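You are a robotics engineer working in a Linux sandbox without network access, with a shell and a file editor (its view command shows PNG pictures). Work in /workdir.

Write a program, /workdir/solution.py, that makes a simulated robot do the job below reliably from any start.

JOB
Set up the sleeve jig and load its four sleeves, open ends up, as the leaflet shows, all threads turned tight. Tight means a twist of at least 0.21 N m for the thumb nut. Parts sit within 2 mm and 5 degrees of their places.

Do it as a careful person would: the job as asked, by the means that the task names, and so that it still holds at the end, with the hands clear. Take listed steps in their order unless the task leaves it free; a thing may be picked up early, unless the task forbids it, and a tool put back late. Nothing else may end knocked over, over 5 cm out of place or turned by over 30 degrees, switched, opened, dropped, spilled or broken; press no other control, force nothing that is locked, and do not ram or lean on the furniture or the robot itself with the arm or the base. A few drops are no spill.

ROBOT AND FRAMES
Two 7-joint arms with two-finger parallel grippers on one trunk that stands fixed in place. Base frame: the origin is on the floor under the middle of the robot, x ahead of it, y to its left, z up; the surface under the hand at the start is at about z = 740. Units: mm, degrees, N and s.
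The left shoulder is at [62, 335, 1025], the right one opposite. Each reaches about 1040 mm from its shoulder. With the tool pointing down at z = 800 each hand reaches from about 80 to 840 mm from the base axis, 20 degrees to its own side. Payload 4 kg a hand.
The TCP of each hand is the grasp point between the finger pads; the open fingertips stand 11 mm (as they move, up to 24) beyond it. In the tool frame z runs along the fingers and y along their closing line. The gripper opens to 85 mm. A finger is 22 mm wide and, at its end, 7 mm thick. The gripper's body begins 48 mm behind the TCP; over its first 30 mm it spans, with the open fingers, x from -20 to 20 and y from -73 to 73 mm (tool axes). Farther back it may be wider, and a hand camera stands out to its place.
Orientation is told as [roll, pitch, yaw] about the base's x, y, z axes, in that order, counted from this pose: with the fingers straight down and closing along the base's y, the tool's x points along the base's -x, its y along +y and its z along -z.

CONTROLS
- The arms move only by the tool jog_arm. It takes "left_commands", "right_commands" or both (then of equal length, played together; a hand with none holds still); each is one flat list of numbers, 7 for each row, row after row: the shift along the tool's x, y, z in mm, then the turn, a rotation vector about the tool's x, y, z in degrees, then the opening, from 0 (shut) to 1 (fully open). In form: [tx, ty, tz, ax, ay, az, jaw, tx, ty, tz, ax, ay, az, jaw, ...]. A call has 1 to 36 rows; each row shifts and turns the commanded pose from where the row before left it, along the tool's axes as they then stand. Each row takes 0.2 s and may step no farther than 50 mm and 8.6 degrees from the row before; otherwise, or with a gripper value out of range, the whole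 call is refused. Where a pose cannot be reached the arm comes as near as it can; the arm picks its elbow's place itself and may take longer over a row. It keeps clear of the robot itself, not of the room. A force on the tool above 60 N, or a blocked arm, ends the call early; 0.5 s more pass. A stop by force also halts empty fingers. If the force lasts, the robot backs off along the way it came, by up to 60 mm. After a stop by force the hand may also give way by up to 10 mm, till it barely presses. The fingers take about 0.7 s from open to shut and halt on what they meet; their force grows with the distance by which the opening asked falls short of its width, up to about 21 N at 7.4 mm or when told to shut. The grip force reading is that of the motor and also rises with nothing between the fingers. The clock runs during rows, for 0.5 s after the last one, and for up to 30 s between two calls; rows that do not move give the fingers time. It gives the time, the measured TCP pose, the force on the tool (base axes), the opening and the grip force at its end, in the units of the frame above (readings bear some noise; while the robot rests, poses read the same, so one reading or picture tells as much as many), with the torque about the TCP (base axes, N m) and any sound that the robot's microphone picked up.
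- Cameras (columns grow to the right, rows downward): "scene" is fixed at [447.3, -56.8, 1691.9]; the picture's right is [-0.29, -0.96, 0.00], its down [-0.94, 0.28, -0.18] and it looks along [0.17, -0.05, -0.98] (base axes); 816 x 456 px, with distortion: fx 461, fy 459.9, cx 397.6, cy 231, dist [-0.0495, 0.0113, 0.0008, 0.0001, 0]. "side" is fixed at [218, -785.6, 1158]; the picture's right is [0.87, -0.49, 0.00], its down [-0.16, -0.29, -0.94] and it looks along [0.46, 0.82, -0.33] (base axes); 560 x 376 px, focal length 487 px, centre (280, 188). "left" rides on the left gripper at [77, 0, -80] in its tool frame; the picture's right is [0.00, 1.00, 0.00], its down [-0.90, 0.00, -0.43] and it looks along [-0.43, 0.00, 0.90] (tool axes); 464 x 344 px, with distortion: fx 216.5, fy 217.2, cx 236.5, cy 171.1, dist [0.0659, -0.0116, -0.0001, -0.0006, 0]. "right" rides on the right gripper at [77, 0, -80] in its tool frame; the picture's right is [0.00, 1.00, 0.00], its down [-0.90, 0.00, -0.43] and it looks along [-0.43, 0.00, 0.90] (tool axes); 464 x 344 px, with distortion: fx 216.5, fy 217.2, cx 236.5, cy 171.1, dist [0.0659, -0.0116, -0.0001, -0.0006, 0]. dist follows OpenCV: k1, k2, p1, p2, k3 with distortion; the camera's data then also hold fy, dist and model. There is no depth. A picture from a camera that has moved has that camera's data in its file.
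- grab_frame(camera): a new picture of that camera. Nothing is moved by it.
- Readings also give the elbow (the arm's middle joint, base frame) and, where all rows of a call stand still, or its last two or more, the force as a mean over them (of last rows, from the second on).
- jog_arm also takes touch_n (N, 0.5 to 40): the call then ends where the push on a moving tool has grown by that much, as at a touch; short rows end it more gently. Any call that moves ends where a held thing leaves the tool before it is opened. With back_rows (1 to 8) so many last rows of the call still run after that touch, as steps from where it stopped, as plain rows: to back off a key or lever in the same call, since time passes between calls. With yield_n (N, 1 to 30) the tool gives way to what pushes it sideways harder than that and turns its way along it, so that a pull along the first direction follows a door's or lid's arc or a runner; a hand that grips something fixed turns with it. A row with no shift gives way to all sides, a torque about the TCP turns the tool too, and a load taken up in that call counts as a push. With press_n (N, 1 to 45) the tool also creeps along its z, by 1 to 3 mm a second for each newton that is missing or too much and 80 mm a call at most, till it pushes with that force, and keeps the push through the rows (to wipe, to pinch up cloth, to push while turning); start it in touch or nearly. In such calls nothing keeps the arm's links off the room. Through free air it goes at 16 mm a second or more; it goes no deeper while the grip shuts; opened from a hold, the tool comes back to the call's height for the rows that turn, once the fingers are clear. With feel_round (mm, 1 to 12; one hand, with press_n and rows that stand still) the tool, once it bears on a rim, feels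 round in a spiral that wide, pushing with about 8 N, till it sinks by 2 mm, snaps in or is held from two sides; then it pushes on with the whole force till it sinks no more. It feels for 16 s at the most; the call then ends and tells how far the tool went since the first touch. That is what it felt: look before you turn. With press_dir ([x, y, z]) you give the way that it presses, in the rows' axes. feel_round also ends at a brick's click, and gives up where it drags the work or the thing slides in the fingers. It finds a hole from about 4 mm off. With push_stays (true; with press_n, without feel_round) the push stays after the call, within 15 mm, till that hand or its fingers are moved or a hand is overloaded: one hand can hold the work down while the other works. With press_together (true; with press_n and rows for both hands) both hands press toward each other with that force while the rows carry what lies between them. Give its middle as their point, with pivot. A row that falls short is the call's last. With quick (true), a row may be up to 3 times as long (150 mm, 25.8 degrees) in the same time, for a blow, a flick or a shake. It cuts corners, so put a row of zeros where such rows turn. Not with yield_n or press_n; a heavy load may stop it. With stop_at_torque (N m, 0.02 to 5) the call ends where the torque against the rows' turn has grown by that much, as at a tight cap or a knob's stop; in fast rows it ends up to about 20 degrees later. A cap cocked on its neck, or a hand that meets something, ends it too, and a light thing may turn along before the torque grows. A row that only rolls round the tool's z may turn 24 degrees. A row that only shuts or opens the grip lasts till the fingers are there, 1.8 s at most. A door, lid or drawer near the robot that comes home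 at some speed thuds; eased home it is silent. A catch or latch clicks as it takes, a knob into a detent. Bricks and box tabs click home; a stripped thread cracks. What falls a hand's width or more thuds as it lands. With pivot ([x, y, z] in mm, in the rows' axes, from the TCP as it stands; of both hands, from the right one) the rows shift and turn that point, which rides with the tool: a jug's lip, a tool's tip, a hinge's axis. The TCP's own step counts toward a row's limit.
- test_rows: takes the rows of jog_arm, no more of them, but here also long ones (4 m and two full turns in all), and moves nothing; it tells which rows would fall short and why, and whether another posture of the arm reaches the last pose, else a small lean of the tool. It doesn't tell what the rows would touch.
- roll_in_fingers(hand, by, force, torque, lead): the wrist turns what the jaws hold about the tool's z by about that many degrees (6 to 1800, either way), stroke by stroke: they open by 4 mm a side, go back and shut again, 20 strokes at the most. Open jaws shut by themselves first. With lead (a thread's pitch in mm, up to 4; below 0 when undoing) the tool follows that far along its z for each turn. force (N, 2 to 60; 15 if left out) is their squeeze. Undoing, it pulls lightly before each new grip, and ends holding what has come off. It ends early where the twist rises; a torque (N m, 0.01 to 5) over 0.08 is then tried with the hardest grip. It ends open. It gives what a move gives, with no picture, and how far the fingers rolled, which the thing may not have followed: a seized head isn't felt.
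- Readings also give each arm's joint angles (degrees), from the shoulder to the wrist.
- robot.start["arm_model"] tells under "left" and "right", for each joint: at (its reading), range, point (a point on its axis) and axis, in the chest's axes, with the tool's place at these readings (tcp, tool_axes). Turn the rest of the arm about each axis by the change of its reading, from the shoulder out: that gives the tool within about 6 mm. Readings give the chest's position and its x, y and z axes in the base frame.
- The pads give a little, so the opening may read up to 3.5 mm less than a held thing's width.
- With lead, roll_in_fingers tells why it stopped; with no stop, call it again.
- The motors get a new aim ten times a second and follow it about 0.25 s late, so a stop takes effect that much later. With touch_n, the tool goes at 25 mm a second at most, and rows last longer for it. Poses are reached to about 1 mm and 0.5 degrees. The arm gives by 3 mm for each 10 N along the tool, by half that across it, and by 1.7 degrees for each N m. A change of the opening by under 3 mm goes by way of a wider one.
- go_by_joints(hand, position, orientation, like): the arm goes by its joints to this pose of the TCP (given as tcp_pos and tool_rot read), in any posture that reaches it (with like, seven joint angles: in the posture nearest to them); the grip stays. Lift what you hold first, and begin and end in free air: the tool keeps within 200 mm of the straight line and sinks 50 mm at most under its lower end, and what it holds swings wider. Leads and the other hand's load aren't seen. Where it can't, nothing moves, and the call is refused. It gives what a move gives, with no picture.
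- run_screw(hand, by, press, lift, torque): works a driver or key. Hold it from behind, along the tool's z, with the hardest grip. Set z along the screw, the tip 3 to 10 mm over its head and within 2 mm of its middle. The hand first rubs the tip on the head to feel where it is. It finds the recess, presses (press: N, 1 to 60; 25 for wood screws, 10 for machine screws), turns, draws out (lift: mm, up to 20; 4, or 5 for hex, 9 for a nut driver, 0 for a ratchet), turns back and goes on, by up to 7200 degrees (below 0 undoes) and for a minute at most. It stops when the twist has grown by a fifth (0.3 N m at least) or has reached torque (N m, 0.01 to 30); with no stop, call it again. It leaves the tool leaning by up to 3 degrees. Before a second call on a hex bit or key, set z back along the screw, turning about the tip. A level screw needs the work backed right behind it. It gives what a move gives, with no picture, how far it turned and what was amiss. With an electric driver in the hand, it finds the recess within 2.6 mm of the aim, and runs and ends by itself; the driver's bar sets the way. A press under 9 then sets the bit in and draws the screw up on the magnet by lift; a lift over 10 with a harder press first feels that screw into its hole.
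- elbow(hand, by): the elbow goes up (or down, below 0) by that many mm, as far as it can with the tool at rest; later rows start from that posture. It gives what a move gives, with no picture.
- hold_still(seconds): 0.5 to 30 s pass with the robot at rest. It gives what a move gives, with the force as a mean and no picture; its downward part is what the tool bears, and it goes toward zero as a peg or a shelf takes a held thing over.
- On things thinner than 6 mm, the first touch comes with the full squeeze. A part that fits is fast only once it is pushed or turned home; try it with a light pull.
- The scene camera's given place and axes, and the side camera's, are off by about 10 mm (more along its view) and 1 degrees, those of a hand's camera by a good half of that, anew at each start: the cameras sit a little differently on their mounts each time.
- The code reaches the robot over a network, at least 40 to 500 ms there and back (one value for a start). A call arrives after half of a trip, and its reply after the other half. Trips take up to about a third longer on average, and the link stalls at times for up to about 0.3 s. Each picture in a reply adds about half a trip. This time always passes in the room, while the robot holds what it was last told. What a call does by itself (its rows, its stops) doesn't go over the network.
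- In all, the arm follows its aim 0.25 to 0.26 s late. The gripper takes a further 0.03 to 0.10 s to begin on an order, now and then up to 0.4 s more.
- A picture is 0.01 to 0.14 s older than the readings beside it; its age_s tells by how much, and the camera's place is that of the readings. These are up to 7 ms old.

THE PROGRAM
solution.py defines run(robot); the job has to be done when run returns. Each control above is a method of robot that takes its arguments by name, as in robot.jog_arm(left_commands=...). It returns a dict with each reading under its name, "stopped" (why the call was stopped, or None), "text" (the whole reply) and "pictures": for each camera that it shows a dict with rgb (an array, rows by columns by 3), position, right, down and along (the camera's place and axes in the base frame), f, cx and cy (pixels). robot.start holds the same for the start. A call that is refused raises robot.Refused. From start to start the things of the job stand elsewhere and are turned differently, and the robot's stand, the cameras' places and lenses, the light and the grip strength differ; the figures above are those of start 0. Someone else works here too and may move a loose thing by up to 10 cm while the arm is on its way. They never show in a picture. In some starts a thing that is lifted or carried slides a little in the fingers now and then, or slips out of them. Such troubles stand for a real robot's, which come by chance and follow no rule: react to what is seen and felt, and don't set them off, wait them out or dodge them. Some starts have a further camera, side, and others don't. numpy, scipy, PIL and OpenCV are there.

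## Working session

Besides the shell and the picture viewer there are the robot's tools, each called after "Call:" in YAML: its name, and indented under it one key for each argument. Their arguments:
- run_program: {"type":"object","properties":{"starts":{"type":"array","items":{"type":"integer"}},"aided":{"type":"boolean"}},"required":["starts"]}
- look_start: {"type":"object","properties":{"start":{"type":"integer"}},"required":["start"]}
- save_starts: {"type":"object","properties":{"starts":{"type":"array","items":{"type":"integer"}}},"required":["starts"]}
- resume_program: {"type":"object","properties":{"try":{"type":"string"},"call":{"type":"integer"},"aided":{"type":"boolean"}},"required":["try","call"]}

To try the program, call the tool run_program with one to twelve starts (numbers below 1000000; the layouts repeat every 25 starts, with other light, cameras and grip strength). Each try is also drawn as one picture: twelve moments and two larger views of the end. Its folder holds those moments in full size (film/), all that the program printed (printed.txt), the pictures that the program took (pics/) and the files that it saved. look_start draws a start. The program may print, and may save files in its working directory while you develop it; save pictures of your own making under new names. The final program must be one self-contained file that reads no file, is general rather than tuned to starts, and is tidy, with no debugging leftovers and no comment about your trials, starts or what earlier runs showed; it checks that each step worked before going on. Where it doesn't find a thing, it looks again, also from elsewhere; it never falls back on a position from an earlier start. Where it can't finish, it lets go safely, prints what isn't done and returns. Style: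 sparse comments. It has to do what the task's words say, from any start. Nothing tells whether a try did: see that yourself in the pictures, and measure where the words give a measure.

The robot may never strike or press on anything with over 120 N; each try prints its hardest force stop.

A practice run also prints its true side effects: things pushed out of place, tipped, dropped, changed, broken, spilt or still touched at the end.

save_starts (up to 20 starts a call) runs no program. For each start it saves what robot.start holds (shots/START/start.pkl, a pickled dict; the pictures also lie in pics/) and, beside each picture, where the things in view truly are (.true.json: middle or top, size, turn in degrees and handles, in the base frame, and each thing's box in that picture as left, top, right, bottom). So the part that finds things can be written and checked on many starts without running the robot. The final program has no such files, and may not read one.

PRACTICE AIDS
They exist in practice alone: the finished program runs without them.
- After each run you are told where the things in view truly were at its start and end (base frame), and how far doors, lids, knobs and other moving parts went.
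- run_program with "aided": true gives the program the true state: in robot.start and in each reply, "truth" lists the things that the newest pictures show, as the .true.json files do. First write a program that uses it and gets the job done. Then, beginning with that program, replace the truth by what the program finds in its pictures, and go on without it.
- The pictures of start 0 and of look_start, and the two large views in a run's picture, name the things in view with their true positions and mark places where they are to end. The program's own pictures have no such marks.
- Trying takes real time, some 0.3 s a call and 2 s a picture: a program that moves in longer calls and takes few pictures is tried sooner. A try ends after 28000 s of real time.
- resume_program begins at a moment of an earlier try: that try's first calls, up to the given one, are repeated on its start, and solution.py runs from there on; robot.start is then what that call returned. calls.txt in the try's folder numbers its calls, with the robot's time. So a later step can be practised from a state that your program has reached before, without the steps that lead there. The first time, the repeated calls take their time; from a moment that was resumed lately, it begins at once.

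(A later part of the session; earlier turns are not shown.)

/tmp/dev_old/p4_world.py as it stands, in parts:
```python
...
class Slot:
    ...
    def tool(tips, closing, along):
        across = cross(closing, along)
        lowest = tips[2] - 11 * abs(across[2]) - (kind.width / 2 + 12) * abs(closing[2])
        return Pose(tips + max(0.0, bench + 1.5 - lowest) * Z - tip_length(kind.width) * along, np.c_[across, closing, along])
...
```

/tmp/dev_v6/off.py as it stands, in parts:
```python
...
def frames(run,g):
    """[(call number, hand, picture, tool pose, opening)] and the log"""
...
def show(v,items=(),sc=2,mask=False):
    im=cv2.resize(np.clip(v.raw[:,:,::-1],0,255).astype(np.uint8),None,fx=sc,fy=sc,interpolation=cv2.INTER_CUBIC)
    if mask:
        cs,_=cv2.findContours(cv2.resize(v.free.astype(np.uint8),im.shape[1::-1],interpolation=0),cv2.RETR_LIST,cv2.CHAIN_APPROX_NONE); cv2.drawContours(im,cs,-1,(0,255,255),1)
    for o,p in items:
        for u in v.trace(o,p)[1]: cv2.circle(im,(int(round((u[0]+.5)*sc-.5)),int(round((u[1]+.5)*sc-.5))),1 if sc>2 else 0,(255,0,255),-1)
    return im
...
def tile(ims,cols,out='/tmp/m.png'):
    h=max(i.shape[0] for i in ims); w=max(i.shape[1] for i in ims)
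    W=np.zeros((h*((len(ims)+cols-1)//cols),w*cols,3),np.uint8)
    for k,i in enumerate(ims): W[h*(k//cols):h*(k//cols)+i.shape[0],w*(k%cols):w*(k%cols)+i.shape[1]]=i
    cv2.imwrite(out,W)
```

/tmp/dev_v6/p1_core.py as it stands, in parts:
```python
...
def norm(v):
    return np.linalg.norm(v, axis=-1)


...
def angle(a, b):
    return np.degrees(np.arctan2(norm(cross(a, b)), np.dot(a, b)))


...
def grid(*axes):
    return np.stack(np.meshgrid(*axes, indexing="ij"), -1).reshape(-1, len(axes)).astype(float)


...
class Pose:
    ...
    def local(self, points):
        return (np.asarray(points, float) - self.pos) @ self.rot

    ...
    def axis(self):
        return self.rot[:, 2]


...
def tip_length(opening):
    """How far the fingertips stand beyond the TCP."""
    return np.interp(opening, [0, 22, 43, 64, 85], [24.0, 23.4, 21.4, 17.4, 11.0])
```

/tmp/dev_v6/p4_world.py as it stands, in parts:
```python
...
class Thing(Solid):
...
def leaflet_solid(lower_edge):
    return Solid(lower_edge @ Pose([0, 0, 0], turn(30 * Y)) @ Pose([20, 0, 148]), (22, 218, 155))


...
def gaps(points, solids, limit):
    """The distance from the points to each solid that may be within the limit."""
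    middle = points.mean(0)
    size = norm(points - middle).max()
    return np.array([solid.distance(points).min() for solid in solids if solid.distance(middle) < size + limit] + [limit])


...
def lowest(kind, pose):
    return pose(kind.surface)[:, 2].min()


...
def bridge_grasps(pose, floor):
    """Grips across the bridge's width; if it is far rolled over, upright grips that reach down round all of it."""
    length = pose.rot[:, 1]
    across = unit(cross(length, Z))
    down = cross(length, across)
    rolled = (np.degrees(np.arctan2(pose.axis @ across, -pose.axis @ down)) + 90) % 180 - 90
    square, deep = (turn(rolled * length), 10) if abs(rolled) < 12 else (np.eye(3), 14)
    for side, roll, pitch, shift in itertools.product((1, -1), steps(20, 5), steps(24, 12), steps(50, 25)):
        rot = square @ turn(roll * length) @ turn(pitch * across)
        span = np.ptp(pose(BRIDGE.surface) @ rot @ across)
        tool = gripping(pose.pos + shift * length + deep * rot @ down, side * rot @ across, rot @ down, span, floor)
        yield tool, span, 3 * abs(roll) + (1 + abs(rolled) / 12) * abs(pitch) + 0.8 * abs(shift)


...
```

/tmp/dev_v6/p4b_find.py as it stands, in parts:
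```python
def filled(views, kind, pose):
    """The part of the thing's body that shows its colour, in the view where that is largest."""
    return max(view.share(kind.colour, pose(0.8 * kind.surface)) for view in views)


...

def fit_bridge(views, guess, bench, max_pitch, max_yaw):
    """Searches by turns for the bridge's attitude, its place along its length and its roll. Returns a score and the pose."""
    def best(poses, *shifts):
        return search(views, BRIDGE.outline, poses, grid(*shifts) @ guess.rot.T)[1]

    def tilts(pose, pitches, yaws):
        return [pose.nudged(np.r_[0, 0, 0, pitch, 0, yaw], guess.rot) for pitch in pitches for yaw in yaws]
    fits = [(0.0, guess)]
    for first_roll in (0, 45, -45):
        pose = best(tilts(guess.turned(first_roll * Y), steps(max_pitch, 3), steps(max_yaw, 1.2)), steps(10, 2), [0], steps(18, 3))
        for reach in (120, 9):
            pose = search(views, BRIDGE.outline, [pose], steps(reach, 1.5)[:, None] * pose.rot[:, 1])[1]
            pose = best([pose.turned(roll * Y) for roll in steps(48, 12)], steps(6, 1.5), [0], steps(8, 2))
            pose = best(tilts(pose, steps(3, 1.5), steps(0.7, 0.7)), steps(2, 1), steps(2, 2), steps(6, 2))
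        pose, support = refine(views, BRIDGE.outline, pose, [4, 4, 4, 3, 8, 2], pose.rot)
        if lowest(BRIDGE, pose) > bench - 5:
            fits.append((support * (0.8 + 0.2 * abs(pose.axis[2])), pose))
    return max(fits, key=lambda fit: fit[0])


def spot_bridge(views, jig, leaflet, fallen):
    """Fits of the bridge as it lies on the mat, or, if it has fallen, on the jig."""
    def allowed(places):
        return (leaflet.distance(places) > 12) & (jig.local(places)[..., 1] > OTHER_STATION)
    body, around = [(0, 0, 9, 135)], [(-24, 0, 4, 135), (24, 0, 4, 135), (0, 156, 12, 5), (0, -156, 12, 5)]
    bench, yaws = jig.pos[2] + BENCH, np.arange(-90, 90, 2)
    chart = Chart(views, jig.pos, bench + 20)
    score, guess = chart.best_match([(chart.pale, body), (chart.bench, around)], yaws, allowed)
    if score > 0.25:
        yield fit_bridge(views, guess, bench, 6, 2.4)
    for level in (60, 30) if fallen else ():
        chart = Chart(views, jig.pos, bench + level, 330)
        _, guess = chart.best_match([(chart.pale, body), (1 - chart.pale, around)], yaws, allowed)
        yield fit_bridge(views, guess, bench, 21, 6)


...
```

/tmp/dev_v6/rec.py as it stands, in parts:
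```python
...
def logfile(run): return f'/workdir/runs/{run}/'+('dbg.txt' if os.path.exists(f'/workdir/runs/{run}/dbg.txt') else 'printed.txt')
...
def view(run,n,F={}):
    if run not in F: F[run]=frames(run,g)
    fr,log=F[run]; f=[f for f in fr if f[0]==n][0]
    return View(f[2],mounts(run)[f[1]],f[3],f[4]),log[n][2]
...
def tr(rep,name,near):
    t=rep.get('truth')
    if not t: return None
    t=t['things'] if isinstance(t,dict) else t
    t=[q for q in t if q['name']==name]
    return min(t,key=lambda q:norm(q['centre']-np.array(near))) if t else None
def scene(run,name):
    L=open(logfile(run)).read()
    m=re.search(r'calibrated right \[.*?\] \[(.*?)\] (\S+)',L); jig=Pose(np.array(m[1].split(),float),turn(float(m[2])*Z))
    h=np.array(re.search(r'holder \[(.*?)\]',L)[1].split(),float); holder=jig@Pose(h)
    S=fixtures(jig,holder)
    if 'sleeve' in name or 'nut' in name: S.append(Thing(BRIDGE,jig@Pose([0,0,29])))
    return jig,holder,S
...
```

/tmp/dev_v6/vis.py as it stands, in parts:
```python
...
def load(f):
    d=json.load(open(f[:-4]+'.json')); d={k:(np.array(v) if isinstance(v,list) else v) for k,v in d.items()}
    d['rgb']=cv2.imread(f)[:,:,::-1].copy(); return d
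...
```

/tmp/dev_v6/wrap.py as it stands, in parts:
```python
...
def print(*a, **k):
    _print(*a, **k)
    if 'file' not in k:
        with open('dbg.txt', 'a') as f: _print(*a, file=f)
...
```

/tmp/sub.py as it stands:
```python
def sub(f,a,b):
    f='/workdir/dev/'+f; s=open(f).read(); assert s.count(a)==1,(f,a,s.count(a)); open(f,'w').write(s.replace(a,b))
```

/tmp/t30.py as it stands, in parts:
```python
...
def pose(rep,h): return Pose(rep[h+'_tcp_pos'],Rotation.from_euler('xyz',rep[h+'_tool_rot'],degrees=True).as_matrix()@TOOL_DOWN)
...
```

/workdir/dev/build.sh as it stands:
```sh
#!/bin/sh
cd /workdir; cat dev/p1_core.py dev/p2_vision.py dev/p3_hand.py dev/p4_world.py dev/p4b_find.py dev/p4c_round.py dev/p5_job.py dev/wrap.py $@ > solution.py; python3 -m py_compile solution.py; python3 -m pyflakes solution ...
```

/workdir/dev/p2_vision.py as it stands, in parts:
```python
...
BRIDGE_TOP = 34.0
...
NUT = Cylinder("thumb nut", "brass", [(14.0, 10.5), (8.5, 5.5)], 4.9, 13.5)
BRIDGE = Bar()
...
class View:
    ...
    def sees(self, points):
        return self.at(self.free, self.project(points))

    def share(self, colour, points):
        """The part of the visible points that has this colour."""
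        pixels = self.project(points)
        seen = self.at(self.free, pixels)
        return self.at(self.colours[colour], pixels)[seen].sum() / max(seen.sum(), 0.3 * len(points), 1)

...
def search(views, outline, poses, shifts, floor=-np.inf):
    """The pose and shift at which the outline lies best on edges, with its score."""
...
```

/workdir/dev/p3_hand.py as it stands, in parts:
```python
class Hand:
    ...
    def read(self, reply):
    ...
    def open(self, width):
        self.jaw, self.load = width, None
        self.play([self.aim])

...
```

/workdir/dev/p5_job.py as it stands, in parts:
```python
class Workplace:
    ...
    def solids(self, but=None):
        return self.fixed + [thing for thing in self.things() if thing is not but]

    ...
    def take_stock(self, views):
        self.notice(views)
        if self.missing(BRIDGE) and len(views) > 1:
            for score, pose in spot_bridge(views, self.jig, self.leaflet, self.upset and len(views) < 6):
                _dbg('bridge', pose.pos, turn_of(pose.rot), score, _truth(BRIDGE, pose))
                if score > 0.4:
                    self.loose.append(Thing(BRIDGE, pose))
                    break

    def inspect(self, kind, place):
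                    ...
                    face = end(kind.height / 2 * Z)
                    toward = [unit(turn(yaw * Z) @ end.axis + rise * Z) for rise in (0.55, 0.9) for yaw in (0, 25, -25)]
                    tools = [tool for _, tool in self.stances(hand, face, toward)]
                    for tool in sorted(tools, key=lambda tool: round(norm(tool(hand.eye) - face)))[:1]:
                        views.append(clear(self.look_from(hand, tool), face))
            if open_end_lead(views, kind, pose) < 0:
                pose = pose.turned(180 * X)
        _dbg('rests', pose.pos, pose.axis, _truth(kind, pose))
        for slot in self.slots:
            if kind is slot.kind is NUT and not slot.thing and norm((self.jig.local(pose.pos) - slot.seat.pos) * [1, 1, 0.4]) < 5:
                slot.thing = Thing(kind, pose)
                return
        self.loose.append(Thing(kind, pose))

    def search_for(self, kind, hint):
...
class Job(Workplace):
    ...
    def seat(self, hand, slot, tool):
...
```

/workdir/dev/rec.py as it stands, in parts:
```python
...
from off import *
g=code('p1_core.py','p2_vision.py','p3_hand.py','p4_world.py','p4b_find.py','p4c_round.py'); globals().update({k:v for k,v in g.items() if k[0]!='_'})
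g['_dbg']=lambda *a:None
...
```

```bash
cd /workdir; sed -n 55,125p runs/016_start56/printed.txt | cut -c1-200; grep -h "seated? guide" runs/01[3456]*/printed.txt | awk '{for(i=1;i<=NF;i++) if($i=="open") printf "%s ", $(i-2)}'
```

```text
[111 261] ----- guide bridge
[115 269] bridge [789.9 -69.6 760.7] [-0.6 -4.2  0.1] 0.6 truth-est [ 0.1 -0.4 -1.7] tilt 0 yaw -90.0
[115 269] cost 50.77
[115 269] grip plan right [788.  -72.  782.7] -88.9 [11.4 -9.1  0. ] (np.float64(30.757398370229225), 49) slant 12.0
[118 287] examined guide bridge [790.8 -67.  760.9] [-0.1 -0.   1. ] 0.45 1.0 truth-est [-0.8 -3.  -1.9] tilt 0 yaw -90.0
[127 302] kept 0.29 slid 0.3 [-0.   0.3 -0.1] [ 0.   1.5 -0.1] 11.01
[127 302] held guide bridge [-0.3  0.3 -0.2] [ 0.  -0.1  0. ] truth-est [-0.3 -2.9 -2.8] tilt 9 yaw -90.0 jig [ 0.4  0.1 -0. ] -0.61 0.25
[129 306] gap 11.86 [1.  2.7 0.6]
[130 308] gap 10.86 [ 2.6  2.7 -2.5]
[131 311] gap 3.46 [-1.3  1.4  9.2]
[132 312] gap 3.46 [-1.4  1.1  9. ]
[135 316] seated? guide bridge [ 0.9 -0.1 -1.8] 0.22 1.0 open 1.0 truth-est [ 0.6 -1.5  2. ] tilt 0 yaw -90.0
[141 330] seated? guide bridge [-0.2  0.1 -2.9] 0.19 1.0 open 1.0 truth-est [ 1.6 -1.7  3.1] tilt 0 yaw -90.0
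guide bridge: the guide bridge is not seated
[143 334] ----- guide bridge
[147 344] bridge [ 773.5 -122.4  759.8] [  0.   0. -22.] 0.0 truth-est [-118.5   52.4   54.2] tilt 0 yaw -90.0
[147 344] bridge [837.8 -82.4 805.2] [  0.6 -28.    1.3] 0.4 truth-est [-182.8   12.4    8.8] tilt 0 yaw -90.0
[147 344] bridge [ 841.5 -101.4  800.1] [ -1.4 -27.3   0.7] 0.39 truth-est [-186.5   31.4   13.9] tilt 0 yaw -90.0
[149 379] bridge [ 771.5 -120.4  759.8] [  0.   0. -20.] 0.0 truth-est [-116.5   50.4   54.2] tilt 0 yaw -90.0
[149 379] bridge [835.1 -77.  816.9] [12.  42.7  0.3] 0.29 truth-est [-180.1    7.    -2.9] tilt 0 yaw -90.0
[149 379] bridge [ 851.6 -107.6  783. ] [ -9.1 -23.5  -2.3] 0.19 truth-est [-196.6   37.6   31. ] tilt 0 yaw -90.0
[151 412] bridge [ 848.  -188.7  756.3] [ 0.1 55.7  3.3] 0.33 truth-est [-193.   118.7   57.7] tilt 0 yaw -90.0
[151 412] bridge [836.6 -97.6 809.5] [  8.9 -42.5   2.7] 0.2 truth-est [-181.6   27.6    4.5] tilt 0 yaw -90.0
[151 412] bridge [ 859.5 -236.4  769.8] [ 0.  0. 68.] 0.0 truth-est [-204.5  166.4   44.2] tilt 0 yaw -90.0
[153 445] bridge [ 847.9 -202.7  756.2] [-0.8 57.6  0.7] 0.28 truth-est [-192.9  132.7   57.8] tilt 0 yaw -90.0
[153 445] bridge [836.6 -97.6 809.5] [  8.9 -42.5   2.7] 0.2 truth-est [-181.6   27.6    4.5] tilt 0 yaw -90.0
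[153 445] bridge [ 830.  -284.7  781.8] [ 1.5 53.6  2.4] 0.25 truth-est [-175.   214.7   32.2] tilt 0 yaw -90.0
[155 480] bridge [ 850.3 -200.2  770.9] [-2.4 55.1 -2.4] 0.3 truth-est [-195.3  130.2   43.1] tilt 0 yaw -90.0
[157 497] bridge [ 840.1 -210.1  761.7] [ 1.4 39.8  3.7] 0.29 truth-est [-185.1  140.1   52.3] tilt 0 yaw -90.0
[159 514] bridge [722.5 163.3 767.7] [-16.1  40.8  55.4] 0.01 truth-est [ -67.5 -233.3   46.3] tilt 0 yaw -90.0
[161 532] bridge [1080.2 -377.2  758.2] [ 4.9 30.9 -3.4] 0.28 truth-est [-425.2  307.2   55.8] tilt 0 yaw -90.0
[164 550] bridge [1080.2 -377.2  758.2] [ 4.9 30.9 -3.4] 0.28 truth-est [-425.2  307.2   55.8] tilt 0 yaw -90.0
[166 564] bridge [1080.2 -377.2  758.2] [ 4.9 30.9 -3.4] 0.28 truth-est [-425.2  307.2   55.8] tilt 0 yaw -90.0
[168 582] bridge [1080.2 -377.2  758.2] [ 4.9 30.9 -3.4] 0.28 truth-est [-425.2  307.2   55.8] tilt 0 yaw -90.0
[170 596] bridge [1080.2 -377.2  758.2] [ 4.9 30.9 -3.4] 0.28 truth-est [-425.2  307.2   55.8] tilt 0 yaw -90.0
[172 612] bridge [1080.2 -377.2  758.2] [ 4.9 30.9 -3.4] 0.28 truth-est [-425.2  307.2   55.8] tilt 0 yaw -90.0
guide bridge: no guide bridge was found
[172 612] ----- guide bridge
[176 633] bridge [606.1 380.9 752.5] [-24.9 -24.8 -87.5] 0.83 truth-est [  48.9 -450.9   61.5] tilt 0 yaw -90.0
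[176 633] cost 41.97
[176 633] grip plan left [606.1 380.9 764.4] 179.97 [ 0.  0. -0.] (np.float64(30.77826401702282), 49) slant 31.71
[178 644] examined guide bridge [557.5 383.5 752.9] [0.  0.5 0.9] 0.2 0.0 truth-est [  97.5 -453.5   61.1] tilt 0 yaw -90.0
guide bridge: the guide bridge is not as it was seen
[180 648] ----- guide bridge
[184 657] bridge [271.6 368.1 762.7] [ -0.1 -36.3  -0. ] 0.64 truth-est [ 383.4 -438.1   51.3] tilt 0 yaw -90.0
[184 657] cost 56.85
[184 657] grip plan left [273.2 368.1 778. ] -90.04 [-0. 10.  0.] (np.float64(27.9599216543466), 46) slant 46.29
[186 668] examined guide bridge [271.  296.4 762.3] [-0.6  0.   0.8] 0.22 0.1 truth-est [ 384.  -366.4   51.7] tilt 0 yaw -90.0
guide bridge: the guide bridge is not as it was seen
[188 673] ----- guide bridge
[192 684] bridge [ 323.5 -398.4  799.8] [  0.   0. -90.] 0.0 truth-est [331.5 328.4  14.2] tilt 0 yaw -90.0
[192 684] bridge [ 323.5 -398.4  769.8] [  0.   0. -90.] 0.0 truth-est [331.5 328.4  44.2] tilt 0 yaw -90.0
[195 704] bridge [680.3  65.9 766.7] [  3.5  -6.7 -90.5] 0.2 truth-est [ -25.3 -135.9   47.3] tilt 0 yaw -90.0
[195 704] bridge [831.6  10.7 785.4] [ 4.7 53.3 11.6] 0.8 truth-est [-176.6  -80.7   28.6] tilt 0 yaw -90.0
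[195 704] cost 279.41
[195 704] grip plan right [832.3 -17.5 789.8] -81.49 [ 23.5 -16.9   0. ] (np.float64(18.409132685069835), 36) slant 73.22
[197 721] examined guide bridge [831.4  -0.5 784. ] [ 0.8 -0.   0.6] 0.32 0.28 truth-est [-176.4  -69.5   30. ] tilt 0 yaw -90.0
[197 721] cost 235.66
[197 721] grip plan right [832.3 -51.4 785.5] -86.75 [  9.7 -19.3   0. ] (np.float64(18.15160587897958), 36) slant 73.41
[199 724] examined guide bridge [836.6 -66.7 774.7] [ 0.8 -0.   0.6] 0.34 0.03 truth-est [-181.6   -3.3   39.3] tilt 0 yaw -90.0
guide bridge: the guide bridge is not as it was seen
[201 728] ----- guide bridge
[205 736] bridge [585.1 -70.8 757.3] [ 0.7  5.7 -0.6] 0.23 truth-est [69.9  0.8 56.7] tilt 0 yaw -90.0
[205 736] bridge [837.1 -60.5 803.6] [ -7.7 -24.   -1.7] 0.37 truth-est [-182.1   -9.5   10.4] tilt 0 yaw -90.0
[205 736] bridge [833.1  46.1 789.8] [-4.2 57.9 -5.5] 0.63 truth-est [-178.1 -116.1   24.2] tilt 0 yaw -90.0
[205 736] cost 195.22
[205 736] grip plan left [829.9  47.2 798.7] 88.39 [ -6.8 -19.7   0. ] (np.float64(16.113138576501797), 34) slant 90.0
[208 769] examined guide bridge [827.8  -6.2 794.9] [0.9 0.  0.5] 0.23 0.08 truth-est [-172.8  -63.8   19.1] tilt 0 yaw -90.0
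guide bridge: the guide bridge is not as it was seen
[210 774] ----- guide bridge
[214 780] bridge [617.5 -64.4 759.8] [0. 0. 0.] 0.0 truth-est [37.5 -5.6 54.2] tilt 0 yaw -90.0
0.56 0.57 0.7 0.83 0.64 0.69 0.67 0.59 0.52 0.59 0.79 0.79 0.75 0.65 0.56 0.66 0.72 0.58 0.55 0.75 0.17 0.12 0.66 0.78 0.69 0.65 0.22 0.19 0.75 0.79 0.77 0.68 0.53 
```

```bash
cd /workdir; python3 - <<'E'
exec(open('/tmp/sub.py').read())
sub('p4b_find.py','''def fit_bridge(views, guess, bench, max_pitch, max_yaw):''','''def fit_bridge(views, guess, solids, max_pitch, max_yaw):''')
sub('p4b_find.py','''        if lowest(BRIDGE, pose) > bench - 5:
            fits.append((support * (0.8 + 0.2 * abs(pose.axis[2])), pose))
''','''        if lowest(BRIDGE, pose) > solids[0].top - 5 and gaps(pose(BRIDGE.surface), solids, 20.0).min() < 12:
            in_view = max(view.sees(pose(BRIDGE.surface)).mean() for view in views)
            likeness = min(filled(views, BRIDGE, pose) / 0.7, 1) * min(in_view / 0.6, 1)
            fits.append((support * likeness * (0.8 + 0.2 * abs(pose.axis[2])), pose))
''')
sub('p4b_find.py','''def spot_bridge(views, jig, leaflet, fallen):''','''def spot_bridge(views, jig, leaflet, solids, fallen):''')
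sub('p4b_find.py','''        yield fit_bridge(views, guess, bench, 6, 2.4)
    for level in (60, 30) if fallen else ():
''','''        yield fit_bridge(views, guess, solids, 6, 2.4)
    if not fallen:
        return
    yield fit_bridge(views, jig @ Pose(BRIDGE_TOP * Z), solids, 9, 4.8)
    for level in (60, 30):
''')
sub('p4b_find.py','''        yield fit_bridge(views, guess, bench, 21, 6)''','''        yield fit_bridge(views, guess, solids, 21, 6)''')
sub('p5_job.py','''spot_bridge(views, self.jig, self.leaflet, self.upset and len(views) < 6):''','''spot_bridge(views, self.jig, self.leaflet, self.solids(), self.upset and len(views) < 6):''')
sub('p5_job.py','''                    self.loose.append(Thing(BRIDGE, pose))
                    break
''','''                    return self.book(Thing(BRIDGE, pose))

    def book(self, thing):
        """Notes a part as loose, unless it is the bridge or a nut that sits on the studs."""
        tolerance = [5, 5, 12] if thing.kind is NUT else 2.5
        for slot in self.slots:
            if slot.kind is thing.kind and slot.kind in (NUT, BRIDGE) and not slot.thing:
                if norm((self.jig.local(thing.pose.pos) - slot.seat.pos) / tolerance) < 1:
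                    slot.thing = thing
                    return
        self.loose.append(thing)
''')
sub('p5_job.py','''        for slot in self.slots:
            if kind is slot.kind is NUT and not slot.thing and norm((self.jig.local(pose.pos) - slot.seat.pos) * [1, 1, 0.4]) < 5:
                slot.thing = Thing(kind, pose)
                return
        self.loose.append(Thing(kind, pose))
''','''        self.book(Thing(kind, pose))
''')
sub('p4_world.py','''        yield tool, span, 3 * abs(roll) + (1 + abs(rolled) / 12) * abs(pitch) + 0.8 * abs(shift)
''','''        _, y, z = tool.local(pose(grid([-15, 15], [shift], [-5, 5]))).T
        if max(z[y > y.max() - 4].min(), z[y < y.min() + 4].min()) < tip_length(span) - 2.5:
            yield tool, span, 3 * abs(roll) + (1 + abs(rolled) / 12) * abs(pitch) + 0.8 * abs(shift)
''')
E
cat /tmp/t54.py; cat /tmp/t23.py
```

```text
exec(open('/workdir/dev/rec.py').read())
import json
for run in sys.argv[1:]:
    fr,log=frames(run,g)
    L=open(f'/workdir/runs/{run}/printed.txt').read()
    m=re.search(r'\[(\d+) \d+\] holder \[',L)
    if not m: continue
    end=int(m[1]); s=int(run.split('start')[1])%25
    T=[q for f in glob.glob(f'/workdir/shots/{s}/pics/*.true.json') for q in (lambda t:t['things'] if isinstance(t,dict) else t)(json.load(open(f)))]
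    q=[q for q in T if q['name']=='guide bridge'][0]
    jig,holder,S=scene(run,'x')
    lf=re.search(r'leaflet \[(.*?)\]',L); leaflet=leaflet_solid(jig@Pose(np.array(lf[1].split(),float) if lf else [170,0,-45]))
    V=[view(run,f[0])[0] for f in fr if f[0]<=end]
    sets=[V,V[:2]]
    extra=[int(m[1]) for m in re.finditer(r'\[(\d+) \d+\] bridge \[',L)][1:]
    for n in extra:
        ns=[f[0] for f in fr if f[0]<=n][-2:]
        vs=[view(run,k) for k in ns]; t=tr(vs[-1][1],'guide bridge',jig.pos)
        if t: sets.append(([v for v,_ in vs],t))
    for vs in sets:
        t=q
        if isinstance(vs,tuple): vs,t=vs
        t0=time.time(); out=[]
        for sup,pose in spot_bridge(vs,jig,leaflet,False):
            out.append(f"{sup:.2f} {pose.pos-t['centre']} tilt {angle(pose.axis*np.sign(pose.axis[2]),Z):.0f}/{t['tilt']}")
        print(run,len(vs),' | '.join(out),round(time.time()-t0,1),flush=True)
"""offline planning on true layouts"""
import sys,json; sys.path.insert(0,'/workdir/dev')
from off import *
g=code('p1_core.py','p2_vision.py','p3_hand.py','p4_world.py','p4b_find.py','p4c_round.py','p5_job.py'); globals().update({k:v for k,v in g.items() if k[0]!='_'})
g['_dbg']=lambda *a: LOG.append(a); g['_truth']=lambda *a:''; LOG=[]
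K={k.name:k for k in (*NESTS.values(),*SLEEVES.values(),NUT,BRIDGE)}
class R: pass
def world(s):
    r=R(); r.start=pickle.load(open(f'/workdir/shots/{s}/start.pkl','rb'))
    job=Job(r); T={}
    for f in glob.glob(f'/workdir/shots/{s}/pics/*.true.json'):
        t=json.load(open(f)); t=t['things'] if isinstance(t,dict) else t
        for q in t: T[q['name'],tuple(q['centre'])]=q
    T=list(T.values())
    sl=np.mean([q['centre'] for q in T if 'sleeve' in q['name']],0)
    job.jig=Pose([sl[0]-10,sl[1]+225,785])
    lf=min([q for q in T if q['name']=='leaflet' and abs(q['centre'][1]-job.jig.pos[1])<200] or [dict(centre=job.jig([308,0,0]),yaw=-90)],key=lambda q:abs(q['centre'][1]-job.jig.pos[1]))
    job.lay_out(job.jig@Pose(HOLDER),Pose([lf['centre'][0]-97,lf['centre'][1],740],turn((lf['yaw']+90)*Z)))
    for h in job.hands: h.jig=job.jig
    job.right.parked=True
    for q in T:
        if q['name'] in K:
            k=K[q['name']]; p=Pose(q['centre'])
            if k is BRIDGE:
                p=p.turned((q['yaw']+90)*Z)
                if q['tilt']>20: p=p.turned(-q['tilt']*Y)
            job.loose.append(Thing(k,p))
    return job
if __name__=='__main__':
  for s in map(int,sys.argv[1:]):
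    job=world(s); print('start',s,job.jig.pos)
    for slot in job.slots:
        t=time.time()
        try:
            hand,thing,tool,span,op=job.plan_grip(slot); c=LOG[-2][1]
        except Setback as e: print('   ',slot,e,[job.jig.local(t.pose.pos) for t in job.loose if t.kind is slot.kind]); continue
        hand.load=held(thing,tool,span); hand.aim=tool; hand.opening=span; job.loose.remove(thing)
        for h in job.hands: h.parked=h is not hand
        w=job.roomiest(hand,job.ways_in(hand,slot,hand.load))
        if w is None or time.time()-t>2: print('   ',slot,hand.name,job.jig.local(thing.pose.pos),'lean',round(lean_of(tool)),'op',op,'cost',round(c),'direct',w is not None,round(time.time()-t,1))
        if w is not None: hand.aim=w
        slot.thing=Thing(slot.kind,job.jig@slot.seat); hand.load=None
```

```bash
cd /workdir; cat > /tmp/t81.py <<'E'
exec(open('/workdir/dev/rec.py').read())
import json
runs=[r[5:] for r in sorted(glob.glob('runs/01[0456]*'))][int(sys.argv[1])::2]
for run in runs:
    fr,log=frames(run,g)
    L=open(logfile(run)).read()
    m=re.search(r'\[(\d+) \d+\] holder \[',L)
    if not m: continue
    end=int(m[1]); s=int(run.split('start')[1])%25
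    T=[q for f in glob.glob(f'/workdir/shots/{s}/pics/*.true.json') for q in (lambda t:t['things'] if isinstance(t,dict) else t)(json.load(open(f)))]
    q=[q for q in T if q['name']=='guide bridge'][0]
    jig,holder,S=scene(run,'x')
    lf=re.search(r'leaflet \[(.*?)\]',L); leaflet=leaflet_solid(jig@Pose(np.array(lf[1].split(),float) if lf else [170,0,-45])); S.append(leaflet)
    V=[view(run,f[0])[0] for f in fr if f[0]<=end]
    sets=[(V,q,False,end)]
    extra=sorted({int(m[1]) for m in re.finditer(r'\[(\d+) \d+\] bridge \[',L)}-{end})
    if run!='016_start56': extra=extra[:2]
    else: extra=[n for n in extra if n in (115,147,149,176,184,195,205)]
    for n in extra:
        ns=[f[0] for f in fr if f[0]<=n][-2:]
        vs=[view(run,k) for k in ns]; t=tr(vs[-1][1],'guide bridge',jig.pos)
        if t: sets.append(([v for v,_ in vs],t,True,n))
    for vs,t,fallen,n in sets:
        t0=time.time(); out=[]
        for sup,pose in spot_bridge(vs,jig,leaflet,S,fallen):
            out.append(f"{sup:.2f} {np.round(pose.pos-t['centre'])} tilt {angle(pose.axis*np.sign(pose.axis[2]),Z):.0f}/{t['tilt']}")
            if sup>0.4: break
        print(run[4:],n,len(vs),' | '.join(out).replace('.]',']').replace('. ',' '),round(time.time()-t0),flush=True)
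E
python3 /tmp/t81.py 0 > /tmp/a1.txt 2>&1 & python3 /tmp/t81.py 1 > /tmp/a2.txt 2>&1; wait; cat /tmp/a1.txt /tmp/a2.txt | sed 's/  */ /g'
```

```text
Still running in the background as job /tmp/bash_jobs.1000/2e0fe208f7a8 (pid 9201).
```

```bash
cd /workdir; cat /tmp/a1.txt /tmp/a2.txt | sed 's/  */ /g'
```

```text
start5 25 11 0.71 [-0 -0 -0] tilt 1/0 21
start27 30 14 0.64 [-0 0 -0] tilt 2/0 32
start32 30 14 0.63 [-0 -1 -1] tilt 2/0 33
start36 24 11 0.69 [-1 -1 0] tilt 6/5 27
start38 24 11 0.69 [ 0 -0 -0] tilt 2/0 29
start38 157 2 0.59 [ 0 -1 0] tilt 7/0 9
start38 161 2 0.53 [ 1 -10 -1] tilt 9/0 9
start42 24 11 0.73 [ 0 -1 -0] tilt 2/0 25
start46 24 11 0.72 [-0 -0 0] tilt 2/0 26
start27 30 14 0.59 [ 0 0 -0] tilt 2/0 37
start38 27 11 0.64 [-0 -0 0] tilt 2/0 25
start45 30 14 0.57 [-0 -1 -1] tilt 2/0 33
start50 24 11 0.73 [0 0 0] tilt 2/0 27
start52 24 11 0.69 [0 0 0] tilt 2/0 27
start54 24 11 0.66 [ 0 -0 -1] tilt 2/0 28
start56 34 16 0.37 [ 0 1 -2] tilt 5/0 36
start56 115 2 0.62 [-0 1 2] tilt 4/0 8
start56 147 2 0.00 [118 -48 -54] tilt 0/0 | 0.44 [-0 1 0] tilt 9/0 19
start56 149 2 0.12 [ 72 -39 -66] tilt 2/0 | 0.38 [-0 0 -1] tilt 6/0 | 0.14 [229 99 -1] tilt 47/0 | 0.00 [110 -50 -44] tilt 0/0 47
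start56 176 2 0.83 [-48 455 -63] tilt 32/0 8
start56 184 2 0.64 [-382 437 -62] tilt 36/0 8
start56 195 2 0.83 [200 89 -46] tilt 26/0 9
start8 24 11 0.66 [-1 0 -1] tilt 40/42 24
start8 136 2 0.50 [ 3 6 11] tilt 64/90 10
start28 24 11 0.69 [ 0 -0 -1] tilt 2/0 27
start34 24 11 0.65 [ 0 -0 -0] tilt 2/0 29
start37 24 11 0.61 [-0 -1 0] tilt 3/0 28
start40 24 11 0.76 [-1 -0 -0] tilt 1/0 28
start45 30 14 0.59 [ 0 -0 -1] tilt 3/0 32
start45 120 2 0.25 [-154 -299 -0] tilt 3/0 | 0.15 [-147 14 72] tilt 56/0 | 0.51 [-20 -18 20] tilt 15/0 22
start45 122 2 0.57 [14 57 13] tilt 58/0 7
start48 24 11 0.62 [-0 -0 -0] tilt 2/0 30
start36 24 11 0.69 [-1 -1 0] tilt 6/5 25
start40 24 11 0.73 [-1 -0 -0] tilt 1/0 29
start48 24 11 0.61 [ 0 0 -1] tilt 2/0 30
start51 24 11 0.68 [ 0 0 -0] tilt 2/0 29
start51 127 2 0.70 [0 0 1] tilt 3/180 9
start51 138 2 0.76 [-0 0 -0] tilt 5/180 9
start53 24 11 0.77 [ 0 -0 -0] tilt 1/0 25
start55 30 14 0.66 [-0 -1 1] tilt 2/0 31
start57 24 11 0.68 [ 1 -1 0] tilt 2/0 28
start60 24 11 0.73 [ 0 -1 -1] tilt 5/5 26
start62 24 11 0.64 [ 0 0 -1] tilt 2/0 24
```

```bash
cd /workdir; cat > /tmp/t82.py <<'E'
exec(open('/workdir/dev/rec.py').read())
run='016_start56'; fr,log=frames(run,g); L=open(logfile(run)).read()
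jig,holder,S=scene(run,'x')
lf=re.search(r'leaflet \[(.*?)\]',L); leaflet=leaflet_solid(jig@Pose(np.array(lf[1].split(),float))); S.append(leaflet)
ims=[]
for n in (176,184,195):
    vs=[view(run,k)[0] for k in [f[0] for f in fr if f[0]<=n][-2:]]
    for sup,pose in spot_bridge(vs,jig,leaflet,S,True):
        print(n,sup,pose.pos,[(round(v.share('grey',pose(.8*BRIDGE.surface)),2),round(v.sees(pose(BRIDGE.surface)).mean(),2)) for v in vs])
        if sup>.4: break
    ims+=[show(v,[(BRIDGE.outline,pose)],sc=1) for v in vs]
tile(ims,2)
E
python3 /tmp/t82.py; cat /tmp/a1.txt /tmp/a2.txt | grep -c .
```

```text
176 0.8320127084553243 [607.02 384.61 750.74] [(np.float64(0.76), np.float64(1.0)), (np.float64(0.0), np.float64(0.0))]
184 0.6396000805299379 [273.44 366.97 752.06] [(np.float64(0.77), np.float64(0.28)), (np.float64(0.5), np.float64(0.78))]
195 0.8327062386345262 [855.28  18.65 768.36] [(np.float64(0.0), np.float64(0.0)), (np.float64(1.0), np.float64(0.95))]
45
```

View /tmp/m.png

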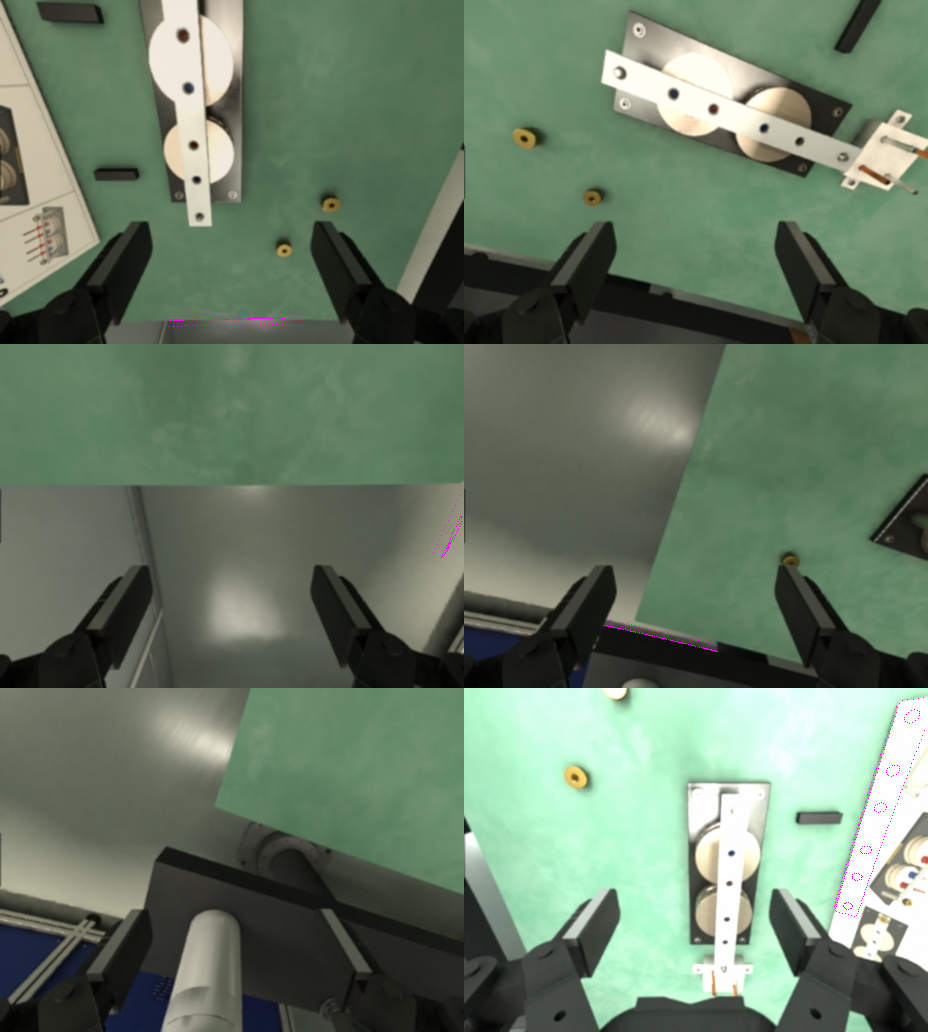

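```bash
cd /workdir; cat /tmp/a1.txt /tmp/a2.txt | sed 's/  */ /g' | grep -v " 1[146] "; grep -n "bridge" runs/014_start45/printed.txt | cut -c1-170 | head -30; cat > /tmp/t82.py <<'E'
exec(open('/workdir/dev/rec.py').read())
run=sys.argv[1]; fr,log=frames(run,g); L=open(logfile(run)).read()
jig,holder,S=scene(run,'x')
lf=re.search(r'leaflet \[(.*?)\]',L); leaflet=leaflet_solid(jig@Pose(np.array(lf[1].split(),float))); S.append(leaflet)
ims=[]
for n in map(int,sys.argv[2:]):
    vs=[view(run,k)[0] for k in [f[0] for f in fr if f[0]<=n][-2:]]
    for sup,pose in spot_bridge(vs,jig,leaflet,S,True):
        print(n,sup,pose.pos,[(round(v.share('grey',pose(.8*BRIDGE.surface)),2),round(v.sees(pose(BRIDGE.surface)).mean(),2)) for v in vs])
        if sup>.4: break
    ims+=[show(v,[(BRIDGE.outline,pose)],sc=2) for v in vs]
tile(ims,2)
E
python3 /tmp/t82.py 014_start45 120 122
```

```text
start38 157 2 0.59 [ 0 -1 0] tilt 7/0 9
start38 161 2 0.53 [ 1 -10 -1] tilt 9/0 9
start56 115 2 0.62 [-0 1 2] tilt 4/0 8
start56 147 2 0.00 [118 -48 -54] tilt 0/0 | 0.44 [-0 1 0] tilt 9/0 19
start56 149 2 0.12 [ 72 -39 -66] tilt 2/0 | 0.38 [-0 0 -1] tilt 6/0 | 0.14 [229 99 -1] tilt 47/0 | 0.00 [110 -50 -44] tilt 0/0 47
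start56 176 2 0.83 [-48 455 -63] tilt 32/0 8
start56 184 2 0.64 [-382 437 -62] tilt 36/0 8
start56 195 2 0.83 [200 89 -46] tilt 26/0 9
start56 205 2 0.15 [-69 -1 -55] tilt 7/0 | 0.48 [-1 1 1] tilt 10/0 19
start8 136 2 0.50 [ 3 6 11] tilt 64/90 10
start45 122 2 0.57 [14 57 13] tilt 58/0 7
start51 127 2 0.70 [0 0 1] tilt 3/180 9
start51 138 2 0.76 [-0 0 -0] tilt 5/180 9
15:[30 81] bridge [ 614.1 -503.   772.9] [  1.2 -36.3  14.1] 0.16 truth-est [146.9 318.  -13.9] tilt 0 yaw -89.0
50:[116 236] ----- guide bridge
51:[120 243] bridge [ 603.3 -468.1  767.6] [  8.2 -21.8  12.1] 0.26 truth-est [157.7 283.1  -8.6] tilt 0 yaw -89.0
52:[122 253] bridge [ 601.7 -462.3  771.8] [  8.7 -29.1  11.6] 0.22 truth-est [159.3 277.3 -12.8] tilt 0 yaw -89.0
53:[124 264] bridge [ 611.9 -501.1  750.7] [ 1.5 -2.1 12.7] 0.21 truth-est [149.1 316.1   8.3] tilt 0 yaw -89.0
54:[126 275] bridge [ 651.2 -163.1  772.4] [ 5.5 75.9  7.2] 0.33 truth-est [109.8 -21.9 -13.4] tilt 0 yaw -89.0
55:[128 288] bridge [ 653.1 -160.6  767. ] [ 0.5 72.3  0.5] 0.26 truth-est [107.9 -24.4  -8. ] tilt 0 yaw -89.0
56:[130 303] bridge [ 760.8 -186.1  758.6] [ 0.3 -2.4  1.3] 0.52 truth-est [0.2 1.1 0.4] tilt 0 yaw -89.0
57:guide bridge: the guide bridge could not be gripped where it was
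58:[130 303] ----- guide bridge
59:[134 335] bridge [ 629.9 -538.6  767. ] [-7.5 -8.5 -5.5] 0.26 truth-est [131.1 353.6  -8. ] tilt 0 yaw -89.0
60:[134 335] bridge [ 760.9 -186.8  759.6] [  0.2 -10.6   1.2] 0.56 truth-est [ 0.1  1.8 -0.6] tilt 0 yaw -89.0
62:guide bridge: the guide bridge could not be gripped where it was
63:[142 383] ----- guide bridge
64:[146 390] bridge [ 761.1 -186.7  758.9] [ -0.3 -11.    1.1] 0.54 truth-est [-0.1  1.7  0.1] tilt 0 yaw -89.0
66:guide bridge: the guide bridge could not be gripped where it was
67:[154 427] ----- guide bridge
68:[158 434] bridge [ 761.1 -186.6  759.5] [ -0.3 -11.    1.1] 0.57 truth-est [-0.1  1.6 -0.5] tilt 0 yaw -89.0
70:guide bridge: the guide bridge could not be gripped where it was
71:[166 476] ----- guide bridge
72:[170 482] bridge [ 630.  -534.   769.9] [-6.9  8.4 -7.1] 0.27 truth-est [131.  349.  -10.9] tilt 0 yaw -89.0
73:[170 482] bridge [ 760.6 -186.4  760.5] [ 0.5 -9.2  1.2] 0.54 truth-est [ 0.4  1.4 -1.5] tilt 0 yaw -89.0
75:guide bridge: the guide bridge could not be gripped where it was
76:[178 531] ----- guide bridge
77:[182 538] bridge [ 629.5 -539.9  766.6] [-7.5  2.1 -6.5] 0.25 truth-est [131.5 354.9  -7.6] tilt 0 yaw -89.0
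78:[182 538] bridge [ 760.6 -184.8  760.7] [-0.2 -9.8  1.1] 0.54 truth-est [ 0.4 -0.2 -1.7] tilt 0 yaw -89.0
80:guide bridge: the guide bridge could not be gripped where it was
81:[190 585] ----- guide bridge
82:[194 592] bridge [ 630.4 -535.1  770.2] [-6.2  7.6 -6.8] 0.23 truth-est [130.6 350.1 -11.2] tilt 0 yaw -89.0
83:[194 592] bridge [ 760.9 -186.6  759.7] [  0.4 -10.9   1.2] 0.55 truth-est [ 0.1  1.6 -0.7] tilt 0 yaw -89.0
120 0.2467359454456824 [ 606.68 -484.21  758.65] [(np.float64(0.69), np.float64(0.92)), (np.float64(0.0), np.float64(0.0))]
120 0.14732887119251792 [ 614.37 -170.6   830.61] [(np.float64(0.29), np.float64(0.65)), (np.float64(0.0), np.float64(0.01))]
120 0.5138815297331383 [ 740.87 -202.62  779.23] [(np.float64(0.76), np.float64(0.84)), (np.float64(0.0), np.float64(0.0))]
122 0.5728253077327973 [ 775.5  -128.42  771.61] [(np.float64(0.0), np.float64(0.0)), (np.float64(0.69), np.float64(0.81))]
```

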